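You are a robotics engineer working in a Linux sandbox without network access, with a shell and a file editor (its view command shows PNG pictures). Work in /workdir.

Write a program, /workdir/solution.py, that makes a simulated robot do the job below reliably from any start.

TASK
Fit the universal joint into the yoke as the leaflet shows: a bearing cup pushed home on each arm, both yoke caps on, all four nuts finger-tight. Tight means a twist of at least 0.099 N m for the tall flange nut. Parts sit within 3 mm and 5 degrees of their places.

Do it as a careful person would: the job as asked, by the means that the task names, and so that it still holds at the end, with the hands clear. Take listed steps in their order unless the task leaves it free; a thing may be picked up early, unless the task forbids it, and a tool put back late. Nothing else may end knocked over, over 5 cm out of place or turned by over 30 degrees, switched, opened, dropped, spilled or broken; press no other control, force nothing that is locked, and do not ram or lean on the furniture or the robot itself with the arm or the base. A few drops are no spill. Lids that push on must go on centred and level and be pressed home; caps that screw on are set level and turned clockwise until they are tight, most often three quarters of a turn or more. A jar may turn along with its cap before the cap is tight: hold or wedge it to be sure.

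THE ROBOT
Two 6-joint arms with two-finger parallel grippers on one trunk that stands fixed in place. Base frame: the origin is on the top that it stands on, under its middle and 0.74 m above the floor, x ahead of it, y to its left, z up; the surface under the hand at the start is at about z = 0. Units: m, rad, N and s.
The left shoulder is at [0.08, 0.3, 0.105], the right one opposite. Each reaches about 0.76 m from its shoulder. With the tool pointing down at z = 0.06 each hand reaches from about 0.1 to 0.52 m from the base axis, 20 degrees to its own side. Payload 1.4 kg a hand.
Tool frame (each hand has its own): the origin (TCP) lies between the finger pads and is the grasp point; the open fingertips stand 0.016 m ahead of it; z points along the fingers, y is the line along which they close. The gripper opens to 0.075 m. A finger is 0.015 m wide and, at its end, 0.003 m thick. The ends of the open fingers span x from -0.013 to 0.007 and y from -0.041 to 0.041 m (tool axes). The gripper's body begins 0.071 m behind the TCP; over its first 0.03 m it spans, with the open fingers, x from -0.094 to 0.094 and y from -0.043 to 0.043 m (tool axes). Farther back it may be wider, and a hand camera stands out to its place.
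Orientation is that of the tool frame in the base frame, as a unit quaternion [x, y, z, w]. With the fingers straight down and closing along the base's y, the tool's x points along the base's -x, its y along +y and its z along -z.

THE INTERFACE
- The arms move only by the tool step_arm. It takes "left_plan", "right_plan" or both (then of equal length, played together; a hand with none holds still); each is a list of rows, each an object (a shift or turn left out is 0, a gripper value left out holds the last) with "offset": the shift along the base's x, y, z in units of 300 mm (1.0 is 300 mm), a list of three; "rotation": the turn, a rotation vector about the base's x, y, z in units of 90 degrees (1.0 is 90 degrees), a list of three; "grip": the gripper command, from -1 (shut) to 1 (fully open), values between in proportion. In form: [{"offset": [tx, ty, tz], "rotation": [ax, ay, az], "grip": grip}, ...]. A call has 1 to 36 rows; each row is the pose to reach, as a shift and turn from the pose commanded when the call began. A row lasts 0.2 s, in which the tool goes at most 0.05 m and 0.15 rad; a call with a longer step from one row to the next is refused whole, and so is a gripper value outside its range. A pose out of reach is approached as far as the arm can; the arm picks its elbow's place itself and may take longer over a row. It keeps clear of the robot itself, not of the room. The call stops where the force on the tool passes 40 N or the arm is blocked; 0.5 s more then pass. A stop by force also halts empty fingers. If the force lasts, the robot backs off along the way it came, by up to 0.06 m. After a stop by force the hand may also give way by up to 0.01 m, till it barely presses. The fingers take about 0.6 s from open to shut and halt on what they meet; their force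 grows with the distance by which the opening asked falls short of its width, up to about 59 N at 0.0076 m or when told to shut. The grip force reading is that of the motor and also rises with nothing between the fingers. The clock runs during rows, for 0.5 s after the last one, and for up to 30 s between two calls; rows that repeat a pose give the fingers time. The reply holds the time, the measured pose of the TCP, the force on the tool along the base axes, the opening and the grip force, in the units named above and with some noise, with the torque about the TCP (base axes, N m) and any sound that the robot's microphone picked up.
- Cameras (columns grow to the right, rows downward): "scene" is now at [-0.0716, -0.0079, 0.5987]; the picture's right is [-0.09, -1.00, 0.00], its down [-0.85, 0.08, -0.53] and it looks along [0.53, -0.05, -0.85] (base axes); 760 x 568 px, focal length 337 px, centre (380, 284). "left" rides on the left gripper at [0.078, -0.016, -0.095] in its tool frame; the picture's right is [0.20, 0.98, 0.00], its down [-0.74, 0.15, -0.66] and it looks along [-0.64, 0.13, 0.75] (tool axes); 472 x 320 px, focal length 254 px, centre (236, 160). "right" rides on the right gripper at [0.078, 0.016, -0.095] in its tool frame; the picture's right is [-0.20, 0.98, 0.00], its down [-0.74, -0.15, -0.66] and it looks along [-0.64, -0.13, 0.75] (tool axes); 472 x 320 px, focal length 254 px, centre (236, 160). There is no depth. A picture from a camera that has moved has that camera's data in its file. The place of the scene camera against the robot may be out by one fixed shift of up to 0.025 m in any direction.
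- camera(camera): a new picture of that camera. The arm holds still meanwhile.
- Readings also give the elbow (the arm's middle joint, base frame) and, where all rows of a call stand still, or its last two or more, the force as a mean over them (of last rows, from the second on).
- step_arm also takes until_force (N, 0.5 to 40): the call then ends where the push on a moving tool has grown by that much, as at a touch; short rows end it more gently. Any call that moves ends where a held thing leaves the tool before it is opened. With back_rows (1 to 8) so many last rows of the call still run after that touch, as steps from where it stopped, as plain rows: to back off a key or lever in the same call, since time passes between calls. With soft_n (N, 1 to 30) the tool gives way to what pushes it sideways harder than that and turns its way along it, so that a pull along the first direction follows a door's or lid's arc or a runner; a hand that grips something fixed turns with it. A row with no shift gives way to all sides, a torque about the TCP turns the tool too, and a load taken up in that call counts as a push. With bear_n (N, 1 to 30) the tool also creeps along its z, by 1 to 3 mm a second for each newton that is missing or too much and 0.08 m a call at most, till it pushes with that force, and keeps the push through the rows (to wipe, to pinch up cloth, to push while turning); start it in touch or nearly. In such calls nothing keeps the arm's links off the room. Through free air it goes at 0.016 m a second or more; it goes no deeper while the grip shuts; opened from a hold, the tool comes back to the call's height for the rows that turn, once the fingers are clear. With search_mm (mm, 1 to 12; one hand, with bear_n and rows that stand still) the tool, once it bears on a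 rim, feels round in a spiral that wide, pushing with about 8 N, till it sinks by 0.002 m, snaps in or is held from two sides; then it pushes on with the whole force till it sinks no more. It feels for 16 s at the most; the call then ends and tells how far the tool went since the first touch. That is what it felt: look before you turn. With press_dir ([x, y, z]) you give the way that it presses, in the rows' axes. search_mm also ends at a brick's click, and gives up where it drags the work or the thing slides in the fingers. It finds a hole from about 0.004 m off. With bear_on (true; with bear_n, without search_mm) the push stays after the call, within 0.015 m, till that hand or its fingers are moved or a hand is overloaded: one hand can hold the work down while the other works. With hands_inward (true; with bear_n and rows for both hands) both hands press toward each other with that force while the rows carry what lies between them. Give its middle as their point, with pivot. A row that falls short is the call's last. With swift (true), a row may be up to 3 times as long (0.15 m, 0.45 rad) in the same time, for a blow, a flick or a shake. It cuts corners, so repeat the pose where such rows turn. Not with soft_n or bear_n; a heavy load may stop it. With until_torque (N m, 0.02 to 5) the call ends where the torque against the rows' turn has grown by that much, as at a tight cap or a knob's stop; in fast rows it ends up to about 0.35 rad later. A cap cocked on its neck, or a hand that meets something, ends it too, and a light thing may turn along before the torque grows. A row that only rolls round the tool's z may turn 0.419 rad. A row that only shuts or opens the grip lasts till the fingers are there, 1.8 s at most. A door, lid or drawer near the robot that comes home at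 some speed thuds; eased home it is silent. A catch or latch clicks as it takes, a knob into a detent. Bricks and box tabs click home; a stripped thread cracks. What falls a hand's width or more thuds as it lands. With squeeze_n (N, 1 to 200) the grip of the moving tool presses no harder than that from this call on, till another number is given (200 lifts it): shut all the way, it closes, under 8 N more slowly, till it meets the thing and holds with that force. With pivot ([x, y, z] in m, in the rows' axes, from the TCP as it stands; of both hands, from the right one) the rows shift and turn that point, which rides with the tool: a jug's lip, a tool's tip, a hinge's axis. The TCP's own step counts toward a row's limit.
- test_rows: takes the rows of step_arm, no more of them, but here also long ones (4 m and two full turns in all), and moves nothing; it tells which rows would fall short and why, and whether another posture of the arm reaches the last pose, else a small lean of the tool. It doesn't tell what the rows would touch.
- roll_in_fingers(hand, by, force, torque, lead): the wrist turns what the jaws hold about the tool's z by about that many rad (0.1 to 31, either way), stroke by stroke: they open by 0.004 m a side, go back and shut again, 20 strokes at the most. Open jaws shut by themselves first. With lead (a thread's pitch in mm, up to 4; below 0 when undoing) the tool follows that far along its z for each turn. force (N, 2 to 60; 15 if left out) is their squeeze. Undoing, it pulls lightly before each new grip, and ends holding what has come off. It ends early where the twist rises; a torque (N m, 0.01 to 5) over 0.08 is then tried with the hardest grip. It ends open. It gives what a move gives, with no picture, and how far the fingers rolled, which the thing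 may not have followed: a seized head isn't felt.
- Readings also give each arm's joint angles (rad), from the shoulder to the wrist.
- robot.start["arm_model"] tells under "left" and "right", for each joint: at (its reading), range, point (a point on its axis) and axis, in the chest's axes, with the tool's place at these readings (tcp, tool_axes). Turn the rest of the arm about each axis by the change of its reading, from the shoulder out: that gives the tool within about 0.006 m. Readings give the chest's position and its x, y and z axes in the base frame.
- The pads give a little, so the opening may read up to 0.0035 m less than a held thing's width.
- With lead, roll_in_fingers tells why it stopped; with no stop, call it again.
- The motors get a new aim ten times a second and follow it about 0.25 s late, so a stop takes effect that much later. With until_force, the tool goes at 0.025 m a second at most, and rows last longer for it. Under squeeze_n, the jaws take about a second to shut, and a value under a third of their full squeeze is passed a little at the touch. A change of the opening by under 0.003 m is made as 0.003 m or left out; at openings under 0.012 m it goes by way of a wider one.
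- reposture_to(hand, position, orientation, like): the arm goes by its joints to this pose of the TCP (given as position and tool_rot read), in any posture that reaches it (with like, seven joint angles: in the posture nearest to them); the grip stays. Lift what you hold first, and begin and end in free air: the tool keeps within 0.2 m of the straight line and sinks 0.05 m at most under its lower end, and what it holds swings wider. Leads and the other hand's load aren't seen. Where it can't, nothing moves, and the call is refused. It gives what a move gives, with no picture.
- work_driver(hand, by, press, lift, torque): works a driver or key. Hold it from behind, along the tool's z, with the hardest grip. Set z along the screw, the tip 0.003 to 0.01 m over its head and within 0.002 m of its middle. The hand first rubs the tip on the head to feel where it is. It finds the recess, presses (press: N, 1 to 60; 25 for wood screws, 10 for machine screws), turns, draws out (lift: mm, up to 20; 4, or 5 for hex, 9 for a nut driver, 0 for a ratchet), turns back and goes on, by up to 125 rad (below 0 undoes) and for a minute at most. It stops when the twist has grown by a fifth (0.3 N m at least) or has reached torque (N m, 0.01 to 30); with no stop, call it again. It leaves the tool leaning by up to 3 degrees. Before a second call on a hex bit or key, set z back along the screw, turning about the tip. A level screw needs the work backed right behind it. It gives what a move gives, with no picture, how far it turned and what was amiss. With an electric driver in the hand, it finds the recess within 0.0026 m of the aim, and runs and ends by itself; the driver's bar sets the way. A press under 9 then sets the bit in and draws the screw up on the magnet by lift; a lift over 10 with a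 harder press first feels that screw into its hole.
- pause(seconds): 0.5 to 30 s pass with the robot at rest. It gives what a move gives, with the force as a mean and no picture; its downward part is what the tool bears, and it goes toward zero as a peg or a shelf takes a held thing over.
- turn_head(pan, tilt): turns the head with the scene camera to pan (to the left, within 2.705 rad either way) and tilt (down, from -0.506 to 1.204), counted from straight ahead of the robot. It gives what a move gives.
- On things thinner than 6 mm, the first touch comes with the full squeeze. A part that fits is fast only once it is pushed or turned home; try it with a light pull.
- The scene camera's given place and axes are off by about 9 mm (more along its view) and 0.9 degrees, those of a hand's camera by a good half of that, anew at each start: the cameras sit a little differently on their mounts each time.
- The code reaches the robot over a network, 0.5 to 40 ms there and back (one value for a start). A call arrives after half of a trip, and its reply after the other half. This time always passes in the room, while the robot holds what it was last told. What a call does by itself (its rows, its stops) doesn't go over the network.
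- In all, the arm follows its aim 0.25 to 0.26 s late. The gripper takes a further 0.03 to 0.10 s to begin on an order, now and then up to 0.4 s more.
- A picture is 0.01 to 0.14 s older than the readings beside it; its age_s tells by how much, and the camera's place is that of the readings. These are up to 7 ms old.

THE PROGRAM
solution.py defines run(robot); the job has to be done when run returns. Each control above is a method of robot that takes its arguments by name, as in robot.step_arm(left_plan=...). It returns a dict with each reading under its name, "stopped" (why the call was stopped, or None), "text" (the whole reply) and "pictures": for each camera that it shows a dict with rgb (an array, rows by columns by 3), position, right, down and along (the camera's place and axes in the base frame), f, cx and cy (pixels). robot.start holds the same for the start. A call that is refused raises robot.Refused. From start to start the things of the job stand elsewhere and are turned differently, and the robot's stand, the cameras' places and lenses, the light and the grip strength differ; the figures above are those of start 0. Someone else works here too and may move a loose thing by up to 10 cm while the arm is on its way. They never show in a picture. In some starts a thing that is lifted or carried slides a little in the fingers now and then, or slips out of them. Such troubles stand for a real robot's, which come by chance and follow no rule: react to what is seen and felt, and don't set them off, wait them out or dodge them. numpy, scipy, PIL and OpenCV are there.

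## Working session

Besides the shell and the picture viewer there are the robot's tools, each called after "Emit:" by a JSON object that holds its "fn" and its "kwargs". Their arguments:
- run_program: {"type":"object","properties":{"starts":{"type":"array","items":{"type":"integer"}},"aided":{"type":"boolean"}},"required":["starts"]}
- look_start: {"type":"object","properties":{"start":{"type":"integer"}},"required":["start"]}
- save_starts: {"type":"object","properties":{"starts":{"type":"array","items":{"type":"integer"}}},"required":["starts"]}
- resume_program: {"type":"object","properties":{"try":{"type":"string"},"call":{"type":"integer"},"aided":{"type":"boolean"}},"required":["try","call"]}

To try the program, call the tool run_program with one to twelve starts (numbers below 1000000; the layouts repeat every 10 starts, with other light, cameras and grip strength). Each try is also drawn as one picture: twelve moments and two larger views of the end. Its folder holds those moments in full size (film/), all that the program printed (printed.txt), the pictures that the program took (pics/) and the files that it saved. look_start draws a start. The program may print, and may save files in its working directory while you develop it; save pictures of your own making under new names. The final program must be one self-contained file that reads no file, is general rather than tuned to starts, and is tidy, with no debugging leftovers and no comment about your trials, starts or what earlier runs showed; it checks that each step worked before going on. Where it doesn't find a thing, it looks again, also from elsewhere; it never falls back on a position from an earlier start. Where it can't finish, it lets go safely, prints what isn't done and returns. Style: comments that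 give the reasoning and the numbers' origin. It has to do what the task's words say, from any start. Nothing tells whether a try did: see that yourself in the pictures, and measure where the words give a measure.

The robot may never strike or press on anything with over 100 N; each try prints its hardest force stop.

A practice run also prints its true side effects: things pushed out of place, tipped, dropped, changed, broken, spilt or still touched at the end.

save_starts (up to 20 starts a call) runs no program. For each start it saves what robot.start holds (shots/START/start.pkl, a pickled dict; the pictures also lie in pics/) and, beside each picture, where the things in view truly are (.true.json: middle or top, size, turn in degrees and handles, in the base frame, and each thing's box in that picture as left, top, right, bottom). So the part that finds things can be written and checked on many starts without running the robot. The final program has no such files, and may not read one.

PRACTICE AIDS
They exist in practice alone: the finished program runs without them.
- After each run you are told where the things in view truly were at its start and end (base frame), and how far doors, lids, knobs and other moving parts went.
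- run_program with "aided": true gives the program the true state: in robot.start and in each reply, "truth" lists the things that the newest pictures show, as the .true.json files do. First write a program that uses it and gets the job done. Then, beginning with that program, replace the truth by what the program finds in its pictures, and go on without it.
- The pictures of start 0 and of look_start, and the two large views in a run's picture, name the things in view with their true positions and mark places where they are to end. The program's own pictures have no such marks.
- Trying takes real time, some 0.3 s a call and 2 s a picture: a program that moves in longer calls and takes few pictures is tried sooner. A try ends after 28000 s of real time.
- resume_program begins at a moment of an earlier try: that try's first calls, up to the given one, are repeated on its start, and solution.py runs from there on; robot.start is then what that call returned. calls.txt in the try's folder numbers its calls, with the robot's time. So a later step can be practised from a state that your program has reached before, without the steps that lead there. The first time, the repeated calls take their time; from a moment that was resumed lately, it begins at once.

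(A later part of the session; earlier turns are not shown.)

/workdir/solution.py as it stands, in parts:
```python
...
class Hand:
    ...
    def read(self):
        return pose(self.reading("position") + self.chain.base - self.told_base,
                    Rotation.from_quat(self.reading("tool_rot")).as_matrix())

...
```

```bash
cd /workdir && cat tools/x.sh && wc -l src/*.py && tools/x.sh final && wc -l solution.py && python3 -c "import ast;ast.parse(open('solution.py').read())" && grep -n -i "dbg\|debug\|truth\|pickle\|open(" solution.py | head -20
```

```text
#!/bin/bash
# x.sh [until] [checkpoint] -> development build ; x.sh final -> clean build
cd /workdir; M="src/geo.py src/parts.py src/vision.py src/kinds.py src/arm.py src/bench.py src/plan.py src/scout.py src/job.py"
if [ "$1" = final ]; then tools/mk.sh $M; exit; fi
echo -e "\nUNTIL=${1:-99};RESUME='${2:+/workdir/$2}'" > v/cfg.py
tools/mk.sh $M src/draw.py v/cfg.py src/dbg.py $3
   325 src/arm.py
   319 src/bench.py
   154 src/dbg.py
    28 src/draw.py
   200 src/geo.py
   551 src/job.py
   149 src/kinds.py
   184 src/parts.py
   403 src/plan.py
   210 src/scout.py
   243 src/vision.py
  2766 total
2584 solution.py
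```

```bash
cd /workdir && cat src/job.py
```

```text
# ---------------------------------------------------------------- the job

NUT_HOME = 91.5 * MM        # the height of a nut's middle when it is down on the cap
NEARLY_HOME = NUT_HOME + 3 * MM     # pictures give that height to 1.5 mm; a crossed thread would jam 6 mm up
PITCH = 1.25 * MM           # of the M8 studs
TIGHT = 0.15                # N m at which a stroke stops: half as much again as the task asks
ROUND_NUT = 0.022           # an opening that leaves 4 mm beside its corners
BEARING = 10                # N upward that tell of a touch; the joints' friction gives 3 that way
OVER_NUT = pose(0.014 * EZ)     # from a grip on a nut to where the tips are 6 mm above it


def plan_of_work(yoke):
    """The leaflet's steps: the spider, the cups in the saddles, the free cups, the caps, the nuts crosswise."""
    centre, circling, sideways = yoke @ AXIS, [1.5 * EX, 1.5 * EY], [2.7 * EY, 0 * EZ]
    yield Goal("the spider", SPIDERS, centre, EZ, lead=15, catch=2, shorts=[0], sway=circling)
    for k, arm in zip((0, 2, 1, 3), ("first saddle", "second saddle", "first free arm", "second free arm")):
        seat = centre @ spin(k * 90 * DEG * EZ) @ lying_at(32.3 * MM * EX, math.pi)
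        catch, shorts = (8, [0, 3, 6]) if k % 2 else (10, [0, 3, 6, 9])
        yield Goal(f"the cup of the {arm}", CUPS, seat, -EX, lead=20, catch=catch, shorts=shorts, sway=sideways)
    for side, name in ((1, "first"), (-1, "second")):
        seat = centre @ lying_at(np.array([side * STUD_X, 0, CAP_HEIGHT / 2]) * MM, math.pi / 2)
        yield Goal(f"the {name} cap", CAPS, seat, EZ, lead=35, catch=12, shorts=[0, 3, 6], sway=circling)
    for a, b, name in ((1, 1, "first"), (-1, -1, "second"), (1, -1, "third"), (-1, 1, "fourth")):
        seat = yoke @ pose(np.array([a * STUD_X, b * STUD_Y, STUD_TOP + 2]) * MM)      # where its thread takes
        yield Goal(f"the {name} nut", NUTS, seat, EZ, lead=8, catch=2.5, shorts=[0], sway=circling)


def in_pads(planned, place, share=1.0):
    """Between the pads a part can only slide and turn in their plane."""
    return nudged(planned, share * gap(planned, place) * [1, 0, 1, 0, 1, 0])


def apart(A, B, lever):
    """How far two poses differ, with a turn counted at the end of a lever."""
    return size(gap(A, B) * [1, 1, 1, lever, lever, lever])


class Fitter(Scout):
    """Brings the parts to their places."""

    def __init__(self, robot):
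        super().__init__(robot)
        self.goals, self.steps, self.goal, self.planner = [], [], None, None
        self.hint = None        # near where the next part is to be looked for
        self.taken = None       # the held part's pose in the hand when it was gripped, or when it last slid
        self.misfits = 0        # how often it would not go in

    # ---- measuring

    @property
    def seat(self):
        """A cup's place follows the spider, which has a millimetre of play; in a saddle it follows half way."""
        goal, spider = self.goal, self.goals[0]
        if goal.kind is not CUPS:
            return goal.seat
        on_arm = spider.thing.place @ inverse(spider.seat) @ goal.seat
        in_saddle = abs(goal.seat[:3, 0] @ self.bench.yoke[:3, 0]) > 0.5
        place = goal.seat[:3, 3] + (on_arm - goal.seat)[:3, 3] * [1, 1, 0] * (0.5 if in_saddle else 1.0) + 0.3 * MM * EZ
        return pose(place, goal.seat[:3, :3] if in_saddle else lying_at(place, heading(on_arm[:3, 0]))[:3, :3])

    @property
    def way_out(self):
        return self.seat[:3, :3] @ self.goal.way_out

    def standing_out(self, place):
        return float((place - self.seat)[:3, 3] @ self.way_out)

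    def follow_spider(self, picture):
        spider = self.goals[0]
        if self.goal.kind is CUPS and picture.tied:
            match = picture.fit(single(SPIDER), spider.thing.place, spider.seat, belief([1, 1, 0.3], [0.5, 0.5, 3]),
                                self.bench.assembly(spider.thing) + self.carried(picture))
            if match.share > 0.45 and match.count > 50:
                spider.thing.place = match.place

    def spider_is_askew(self):
        """Till a cup holds it, a push on its arm may turn it. At 3.5 degrees the arm's chamfer misses a cup in the saddle."""
        spider = self.goals[0]
        return self.goal.kind is CUPS and len(self.bench.fitted) == 1 and abs(gap(spider.seat, spider.thing.place)[5]) > 3.5 * DEG

    def measure(self, picture, distances):
        """The pose of a part that is on its way in, about so far from its seat; None if it isn't there."""
        goal, seat, along = self.goal, self.seat, np.abs(self.goal.way_out)
        pieces, others = single(goal.kind.shape), self.bench.assembly(goal.thing)
        firmness = belief(0.7 + 3 * along, 2 + 10 * along * (goal.kind is NUTS), seat[:3, :3])
        turns = (-20, 0, 20) if goal.kind is NUTS else (0,)
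        starts = [seat @ pose(goal.way_out * distance) @ spin(angle * DEG * EZ) for distance in distances for angle in turns]
        matches = [picture.fit(pieces, start, start, firmness, others, reaches=(3, 2, 2))
                   for _, start in picture.search(pieces, starts, 2, others)[:3]]
        match = max(matches, key=lambda one: one.share, default=None)
        if match is None or match.count < 30:
            return None
        score = picture.slide(picture.template(pieces, match.place, others), 0)[0]
        merit = match.share - picture.shows_through(goal.kind.shape, match.place, others) + 2 * score
        return match.place if merit > 0.45 else None

    def check(self):
        """Look where the part truly is; gives how far it stands out. One that is not there is to be found anew.

        Where two pushes seem to have done nothing, the view may mislead, so the next ones are from new sides.
        """
        goal, point = self.goal, self.seat[:3, 3]
        self.visits = self.visits if goal.pushes > 1 else []
        lowest = NUT_HOME - point[2] if goal.kind is NUTS else 0
        for _ in range(4):
            picture = self.visit(point + 0.012 * EZ, goal.thing, self.way_out)
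            if picture is None or not picture.tied:
                continue
            self.follow_spider(picture)
            place = self.measure(picture, np.arange(lowest, goal.lead, 1.5 * MM))
            if place is not None:
                goal.thing.place = place
                return self.standing_out(place)
        self.bench.fitted.remove(goal.thing)
        goal.thing, goal.pushes = None, 0
        self.lose_track(point)
        raise Trouble(f"{goal.name} is not in its place")

    def lose_track(self, point, radius=0.14):
        """Someone may have moved a part by 0.1 m, or it may have rolled."""
        self.hint = point * [1, 1, 0]
        self.forget(point, radius)

    def confirm(self, picture, thing):
        """From over a part it shows best which way round it lies."""
        seen = None if thing is self.goal.rejected else self.bench.identify(picture, thing.place[:3, 3])
        if seen is None or size((seen.place - thing.place)[:2, 3]) > 0.015:
            return
        if seen.kind is not thing.kind or min(apart(thing.place, seen.place @ S, 0.03) for S in seen.kind.symmetries) > 0.025:
            self.bench.loose.remove(thing)
            self.bench.enter(seen)
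            raise Trouble(f"the {thing.kind.name} does not lie as it seemed to")

    def relocate(self, picture, thing, place, radius):
        """A loose part's pose as this picture has it, if it lies within so many metres of where it seemed to."""
        merit, match = self.bench.locate(picture, thing.kind, place, radius, spread=0.7 * radius / MM, tries=3)
        if merit < 0.7:
            self.lose_track(thing.place[:3, 3])
            self.bench.chart(picture)
            raise Trouble(f"the {thing.kind.name} is no longer where it was")
        thing.place = settled(match.place, thing.place)
        return match.place

    def watch(self):
        """A picture with a part in the hand: is it still there, and has it slid?

        Pictures tell little along the line of sight, so the pose at the grip keeps a pull on the estimate.
        """
        hand, held = self.busy, self.held
        picture = self.look(hand)
        if hand.width < 0.006:
            self.note_loss(picture.tool @ held.place)
            raise Trouble(f"the {held.kind.name} has slipped out of the fingers")
        pieces, others, axes = single(held.kind.shape), self.bench.assembly(), picture.tool[:3, :3]
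        expected, firmness = picture.tool @ in_pads(self.taken, held.place, 0.6), belief([1.5, 0.3, 1.5], [0.7, 1.5, 0.7], axes)
        match = picture.fit(pieces, picture.tool @ held.place, expected, firmness, others)
        if match.share < 0.7:
            starts = [nudged(expected, np.r_[axes[:, 2] * z, axes[:, 1] * angle * DEG])
                      for z in (-0.004, 0, 0.004, 0.008) for angle in range(-60, 61, 10)]
            for _, start in picture.search(pieces, starts, 10, others, level=False)[:4]:
                start = picture.tool @ in_pads(self.taken, inverse(picture.tool) @ start)
                other = picture.fit(pieces, start, start, firmness, others)
                match = other if other.share > match.share + 0.08 else match
        if held.kind is NUTS and match.share < 0.8:     # one that lay on its side may have its flange at the other end
            start = nudged(match.place, np.r_[0, 0, 0, math.pi * axes[:, 1]])
            other = picture.fit(pieces, start, start, firmness, others)
            match = other if other.share > max(0.8, match.share + 0.15) else match
        if match.share > 0.3:
            held.place = inverse(picture.tool) @ match.place
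        if apart(self.taken, held.place, 0.025) > 0.004:
            self.taken = in_pads(self.taken, held.place)
        self.follow_spider(picture)
        return picture

    def note_loss(self, place):
        """A part that is lost close to its seat may have stayed in it."""
        kind, self.held = self.held.kind, None
        offset = (place - self.seat)[:3, 3]
        if size(np.cross(offset, self.way_out)) < 0.006 and size(offset) < self.goal.lead + 0.012:
            self.goal.thing = Thing(kind, self.seat)
            self.bench.fitted.append(self.goal.thing)
        else:
            self.lose_track(place[:3, 3])

    # ---- taking

    def withdraw(self, hand, distance=0.025):
        """Out along the fingers as far as the arm lets it, and a little up."""
        place = hand.chain.tool(hand.aimed())
        for share in (1, 0.5):
            away = pose(0.003 * EZ) @ place @ pose(-share * distance * EZ)
            if hand.margin(hand.chain.solve(away)) > 0:
                hand.glide(away, pressing=True, rest=1)
                return

    def pick(self):
        thing = self.find(self.goal.kind, self.hint)
        choice = self.planner.pick(thing)
        if choice.cost > 2 * STOP_COST + 2:
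            choice = self.planner.shove(thing, choice)
        hand, planned = choice.hand, thing.place
        if not np.isfinite(choice.cost):
            if thing is self.goal.rejected:
                raise DeadEnd(f"the {thing.kind.name} can't be taken out again")
            self.bench.loose.remove(thing)
            self.inspect(thing.place[:3, 3], thing.kind)        # from another side more of its surroundings may show
            raise NoRoom(f"there is no way to take the {thing.kind.name}")
        if not hand.calibrated:
            self.planner = None
            return self.calibrate(hand)
        if choice.grasp is None:
            return self.shove(thing, choice)
        self.go(hand, HOVER @ thing.place @ choice.grasp, min(choice.width + self.goal.spare(thing), OPENING))
        picture = self.look(hand)
        self.confirm(picture, thing)
        place = self.relocate(picture, thing, planned, 0.02)
        if apart(planned, thing.place, 0.03) > 0.008:
            return self.bench.clear_round(thing)        # the grasp is to be chosen anew
        for height in (0.012, 0, 0, 0, 0, 0):
            ending = hand.glide(pose(height * EZ) @ place @ choice.grasp, pace=0.01)
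            if ending or hand.reading("ft_force")[2] > BEARING:
                self.withdraw(hand)
                raise Trouble(ending or "the hand met something")
            place = self.relocate(self.look(hand), thing, place, 0.004)
            miss = (inverse(hand.place) @ place @ choice.grasp)[:3, 3]
            if size(miss * [1, 0.4, 1]) < 0.9 * MM:     # along y the pads centre the part
                break
        self.grip(hand, thing, choice.width)
        self.taken, self.misfits = in_pads(inverse(choice.grasp), inverse(hand.place) @ place), 0
        self.held = Thing(thing.kind, self.taken)
        self.bench.loose.remove(thing)
        hand.glide(HOVER @ hand.place, pace=0.008)

    def shove(self, thing, choice):
        """Push a part into the open, slowly so that it does not roll on; there it is looked for anew."""
        hand = choice.hand
        self.go(hand, HOVER @ choice.place, 0.0)
        self.look(hand)
        self.lose_track(thing.place[:3, 3] + choice.short / 2, SHOVE)
        ending = (hand.glide(choice.place, pace=0.008) or hand.glide(pose(choice.short) @ choice.place, pace=0.004, pressing=True)
                  or hand.glide(pose(0.9 * choice.short) @ choice.place, pressing=True, rest=0))
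        hand.glide(HOVER @ hand.place, pressing=True)
        if ending:
            raise Trouble(ending)
        self.inspect(thing.place[:3, 3] + choice.short, thing.kind)

    def grip(self, hand, thing, width):
        """At 30 N the pads give by 0.3 to 1 mm. A wider reading means that they hold more, such as a cup's cradle."""
        hand.open_to(0, squeeze_n=30)
        if not -3.5 * MM < hand.width - width < (0 if thing.kind is CUPS else 2.2 * MM):
            hand.open_to(min(width + self.goal.spare(thing), OPENING))
            self.withdraw(hand)
            self.lose_track(thing.place[:3, 3])
            raise Trouble(f"the fingers did not close on the {thing.kind.name} as they should")
        if thing.kind is not NUTS:
            hand.open_to(0, squeeze_n=50)

    # ---- putting

    def let_go(self, spare):
        """The wrist is soft and would spring up, so first the part's weight is handed over to what it rests on."""
        hand = self.busy
        hand.press(hand.place, -self.held.kind.weight * EZ)
        thing, self.held = Thing(self.held.kind, hand.place @ self.held.place), None
        hand.open_to(min(hand.width + spare + MM, OPENING))
        self.withdraw(hand)
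        return thing

    def put(self, aside=False):
        """A part that twice would not go in is put down, to be looked at and taken anew."""
        self.watch()
        choice = self.planner.put(self.busy, inverse(self.held.place), self.busy.width + MM, aside or self.misfits > 1)
        if not np.isfinite(choice.cost):
            raise NoRoom(f"there is no way to put the {self.held.kind.name} anywhere")
        (self.put_down if choice.short is None else self.insert)(choice)

    def has_slid(self, planned):
        return apart(planned, self.held.place, 0.025) > 0.003

    def put_down(self, choice):
        hand, planned = self.busy, self.held.place
        self.go(hand, HOVER @ choice.place @ inverse(planned))
        self.watch()
        if self.has_slid(planned):
            return
        lowest = min(carry(choice.place, self.held.kind.shape.corners)[:, 2].min(), 0)
        for height in (0.006, -1.5 * MM):       # a little into the bench, so that it is sure to be down
            if hand.glide(pose((height - lowest) * EZ) @ choice.place @ inverse(self.held.place), pace=0.008):
                hand.glide(HOVER @ hand.place)
                raise Trouble(f"the {self.held.kind.name} did not come down as it should")
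        thing = self.let_go(SPARE)
        thing.place = thing.kind.at_rest(thing.place)
        self.bench.enter(thing)
        self.hint = thing.place[:3, 3]
        self.room.failures.append(self.errand)      # to take it the same way again would lead round in a circle

    def holding(self, choice, distance, aside):
        """The tool's pose with the part so far out of its seat, and a little aside."""
        return pose(self.way_out * distance + aside) @ self.seat @ choice.place @ inverse(self.held.place)

    def insert(self, choice):
        """Line the part up just outside its place and work it in.

        If it stays on a rim, it most likely sits nearer to the camera than it seems to, or farther from it;
        a cup most of all, since it has no corners.
        """
        goal, hand, planned = self.goal, self.busy, self.held.place
        self.go(hand, self.holding(choice, goal.lead + 0.008, 0))
        sight = np.cross(self.way_out, np.cross(hand.place[:3, :3] @ SIGHT, self.way_out))
        for aside in (np.outer([0, -1, 1, -2, 2], sight) * (1.6 if goal.kind is CUPS else 0.9) + 0.7 * EZ) * MM:
            if self.spider_is_askew():
                self.misfits = 2
                raise Trouble("the spider has turned aside")
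            if not self.line_up(choice, aside, planned):
                return
            if self.work_in(choice, aside) < goal.catch:
                goal.thing = self.let_go(SLACK)
                goal.thing.place = goal.thing.place @ inverse(choice.place)
                return self.bench.fitted.append(goal.thing)
            hand.glide(self.holding(choice, goal.lead + 0.007, aside), pace=0.008, pressing=True)
        self.misfits += 1
        raise Trouble(f"{goal.name} does not go in")

    def line_up(self, choice, aside, planned):
        """By sight, and along the way in, so that the joints' friction acts as it will later. False if the part slid."""
        tied = self.watch().tied
        for distance in (0.004, 0.002, 0, 0, 0):
            if self.has_slid(planned):
                return False
            self.busy.glide(self.holding(choice, self.goal.lead + distance, aside), pace=0.008)
            picture = self.watch()
            tied |= picture.tied
            miss = gap(picture.tool @ self.held.place, self.holding(choice, self.goal.lead, aside) @ self.held.place)
            if distance == 0 and size(np.cross(miss[:3], self.way_out)) < 0.7 * MM and size(np.cross(miss[3:], self.way_out)) < 1.5 * DEG:
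                break
        if not tied:
            self.misfits += 1
            raise Trouble("the yoke does not show from here")
        return True

    def work_in(self, choice, aside):
        """Sway the part in, step by step; gives how far it then stands out.

        The wrist yields 2 to 5 mm to a newton, so where the part lags, some force is added. A part that
        comes down on a stud stays where it first touches, so it is to get there without swaying.
        """
        goal, out, force, stride = self.goal, self.goal.lead, 0, 6.5 * MM
        for step in range(10):
            target = max(out - stride, choice.short - 2 * MM)
            sway = goal.sway @ self.seat[:3, :3].T * (1 + force / 8) * (step > 0 or goal.kind is CUPS)
            ending = self.busy.press(self.holding(choice, target, aside), -force * self.way_out, sway, pressing=step > 0)
            before, out = out, self.standing_out(self.watch().tool @ self.held.place)
            stuck = before - out < MM or (not force and out - target > 2.5 * MM)
            if ending or out < min(choice.short + 1.2 * MM, goal.catch - 0.8 * MM) or (stuck and (out < goal.catch or force == 4)):
                break
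            force += 2 * stuck
            stride = MM if stuck else before - out if force else max(6.5 * MM, goal.lead - out)
        return out

    # ---- bringing home

    def push(self, force):
        """Push the part in with the tips of the shut fingers."""
        goal, out = self.goal, self.way_out
        face = self.seat @ pose(goal.way_out * (goal.kind.shape.corners @ goal.way_out).max(),
                                turn(np.cross(goal.way_out, EX) * math.pi / 2))
        back = pose(out * (max(self.standing_out(goal.thing.place), 0) + 0.005))
        ends = face @ PUSHES
        best = cheapest(Choice(cost + 0.5 * (hand is not self.busy) + 2 * (not hand.calibrated), hand, place=end)
                        for hand in self.hands
                        for cost, end in zip(self.room.risk(hand, np.array([ends, back @ ends]), 0.0, goal.thing).max(0), ends))
        hand = best.hand
        if not np.isfinite(best.cost):
            raise NoRoom(f"the fingers can't get behind {goal.name}")
        if not hand.calibrated:
            return self.calibrate(hand)
        self.go(hand, pose(out * 0.004) @ back @ best.place, 0.0)
        self.look(hand)
        hand.glide(back @ best.place)
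        if not hand.glide(best.place, pace=0.003, rest=0, pressing=True):
            hand.press(best.place, -out * force)
        hand.glide(back @ best.place, pace=0.005, rest=0, pressing=True)
        goal.pushes += 1
        goal.thing.place = self.seat

    def stroke(self, hand):
        """The cost, the start and the length (rad) of the longest clear clockwise stroke from a grip on two flats.

        The tips stand 1.7 mm below the nut's middle. Far out, the wrist's range calls for a little lean.
        """
        nut, angles, choices = self.goal.thing, np.arange(-12, 36) * 15 * DEG, []
        for pitch, cost in ((0, 0.0), (7 * DEG, 0.5)):
            grasp = pose(-1.7 * MM * EZ, hanging(0, pitch)) @ pose(-FINGER_SKIN[0] * EZ)
            tools = np.array([nut.place @ spin(-angle * EZ) @ grasp for angle in angles])
            risks = self.room.risk(hand, np.array([tools, OVER_NUT @ tools]), ROUND_NUT, nut).max(0)
            choices += [Choice(cost + 0.3 * risks[first:last + 1].max() + 6 / (last - first), hand, place=tools[first],
                               short=angles[last] - angles[first])
                        for first in range(0, 24, 4) for last in range(first + 3, first + 16)]
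        return cheapest(choices)

    def note_nut(self, place):
        """On its stud a nut has only a height and a yaw."""
        self.goal.thing.place = lying_at([*self.goal.seat[:2, 3], place[2, 3]], heading(place[:3, 0]))

    def poise(self, hand):
        """Turn the open fingers back above the nut, and look how it stands. Gives the next stroke."""
        nut, stroke = self.goal.thing, self.stroke(hand)
        if np.isfinite(stroke.cost):
            hand.roll(OVER_NUT @ stroke.place)
            match = self.look(hand).fit(single(NUT), nut.place, nut.place, belief([0.7, 0.7, 1.5], [1, 1, 10]), self.bench.assembly(nut))
            if match.share > 0.4:
                self.note_nut(match.place)
            stroke = self.stroke(hand)
        if not np.isfinite(stroke.cost):
            raise NoRoom(f"there is no room to turn {self.goal.name}")
        return stroke

    def turn_nut(self, hand, stroke):
        """One stroke, from above the nut to above it. Gives how far it went, and whether the torque stopped it."""
        nut, turned, ending = self.goal.thing, 0.0, None
        hand.glide(OVER_NUT @ stroke.place, stroke.place, pace=0.007)
        if size((hand.place - stroke.place)[:3, 3]) < 3.5 * MM:     # else a finger stands on the nut
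            hand.open_to(0, squeeze_n=30)
        if 11.5 * MM < hand.width < 15.5 * MM:                      # 13 mm over the flats, 15 over the corners
            sinking, before = 0.8 * MM + stroke.short / (2 * math.pi) * PITCH, hand.joints[5]
            shares = [*np.linspace(0, 1, 1 + round(stroke.short / (15 * DEG)))[1:], 1]
            path = [hand.chain.solve(nudged(nut.place, -share * np.r_[sinking * EZ, stroke.short * EZ]) @ inverse(nut.place) @ stroke.place)
                    for share in shares]
            ending = hand.run(path, pressing=True, until_torque=TIGHT, swift=bool(nut.place[2, 3] > NEARLY_HOME))
            turned = abs(hand.joints[5] - before)
            self.note_nut(nudged(nut.place, -turned * np.r_[PITCH / (2 * math.pi) * EZ, EZ]))
        hand.open_to(ROUND_NUT)
        hand.run([hand.chain.solve(OVER_NUT @ hand.chain.tool(hand.aimed()))] * 2, pressing=True)
        return turned, "torque" in (ending or "")

    def screw(self):
        """Turn the nut down stroke by stroke. It is tight when it is down and twice refuses the torque."""
        goal, nut = self.goal, self.goal.thing
        self.note_nut(nut.place)
        stroke = min(map(self.stroke, self.hands), key=lambda stroke: stroke.cost + (not stroke.hand.calibrated))
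        hand, due, refusals, misses = stroke.hand, nut.place[2, 3], 0, 0
        if not np.isfinite(stroke.cost):
            raise NoRoom(f"no hand can turn {goal.name}")
        if not hand.calibrated:
            return self.calibrate(hand)
        self.go(hand, OVER_NUT @ stroke.place, ROUND_NUT)
        stroke = self.poise(hand)
        while refusals < 2:
            if nut.place[2, 3] - due > 3 * MM or misses > 3:
                raise Trouble(f"{goal.name} does not follow the fingers")
            turned, refused = self.turn_nut(hand, stroke)
            refusals = refusals + 1 if refused and turned < 12 * DEG else int(refused)
            due, misses = due - turned / (2 * math.pi) * PITCH, misses + (turned < 30 * DEG and not refused)
            stroke = self.poise(hand)
        if nut.place[2, 3] > NEARLY_HOME:
            raise Trouble(f"{goal.name} jams before it is down")
        self.settle(lying_at([*goal.seat[:2, 3], NUT_HOME], heading(nut.place[:3, 0])))

    def settle(self, place):
        self.goal.thing.place, self.goal.done = place, True
        self.bench.firm.append(self.goal.thing)

    def finish(self):
        """Home is within half of the task's 3 mm; after more and harder pushes, within all of it."""
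        goal, out = self.goal, self.check()
        home = out < np.clip(1 + 0.5 * goal.pushes, 1.5, 3) * MM
        if goal.kind is NUTS:
            self.screw()
        elif home and goal.kind is CAPS:
            self.settle(goal.seat)
        elif home and (goal.pushes or goal.kind is SPIDERS):
            goal.done = True
        elif goal.pushes < 5:
            self.push(8 + 4 * goal.pushes)
        else:
            raise DeadEnd(f"{goal.name} does not go home")

    # ---- the whole

    def achieve(self, goal):
        """Each step goes by what is in the hand and in the yoke, so after a trouble the work goes on from there.

        Where there is no room, or the work drags on beyond the usual dozen steps, ever closer poses are put up with.
        """
        self.goal, self.planner, self.hint = goal, None, self.bench.yoke[:3, 3]
        self.room.failures, self.room.stoppages, self.visits = [], [], []
        goal.done, troubles, cramped = False, 0, 0
        for step in range(70):
            self.room.leeway = min(0.6 * cramped + 0.05 * max(step - 12, 0), 3) * MM
            try:
                if goal.thing:
                    self.finish()
                elif self.spider_is_askew() and not self.held:
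                    return self.take_back(self.goals[0])
                else:
                    self.planner = self.planner or Planner(self.room, goal, self.seat)
                    (self.put if self.held else self.pick)()
                if goal.done:
                    return
            except Trouble as trouble:
                print(f"Working on {goal.name}: {trouble}.")
                troubles, self.planner = troubles + 1, None
                if troubles > 15:
                    break
                if isinstance(trouble, NoRoom):
                    cramped += 1
                elif self.errand:
                    self.room.failures.append(self.errand)
        raise DeadEnd(f"{goal.name} takes too many steps")

    def take_back(self, goal):
        """Count a fitted part as loose, so that it is taken and set anew."""
        self.bench.fitted.remove(goal.thing)
        self.bench.loose.append(goal.thing)
        goal.rejected, goal.thing, goal.done = goal.thing, None, False
        self.steps.insert(0, goal)

    def work(self):
        """Work on one cup may shift another, so they are looked at again before the caps hide them, and at the end."""
        if self.bench is None:
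            self.survey()
            self.goals = list(plan_of_work(self.bench.yoke))
            self.steps = self.goals[:5] + self.goals[1:4] + self.goals[5:] + self.goals[3:5]
        for _ in range(len(self.steps) + 8):
            if self.steps:
                self.achieve(self.steps[0])
                self.steps = self.steps[self.steps[0].done:]

    def leave(self):
        """Put down what is in the hand, and get the hands clear."""
        for _ in range(6):
            try:
                if not self.held:
                    return self.park()
                self.planner = Planner(self.room, self.goal, self.seat)
                self.put(aside=True)
            except Trouble as trouble:
                print(f"Clearing up: {trouble}.")


def run(robot):
    fitter = Fitter(robot)
    try:
        fitter.work()
    except (Trouble, DeadEnd) as trouble:
        print(f"Stopped: {trouble}.")
    fitter.leave()
    missing = [goal.name for goal in fitter.goals if not goal.done] if fitter.goals else ["all of it"]
    print("Not done: " + ", ".join(missing) + "." if missing else "The joint is fitted and the nuts are tight.")
```

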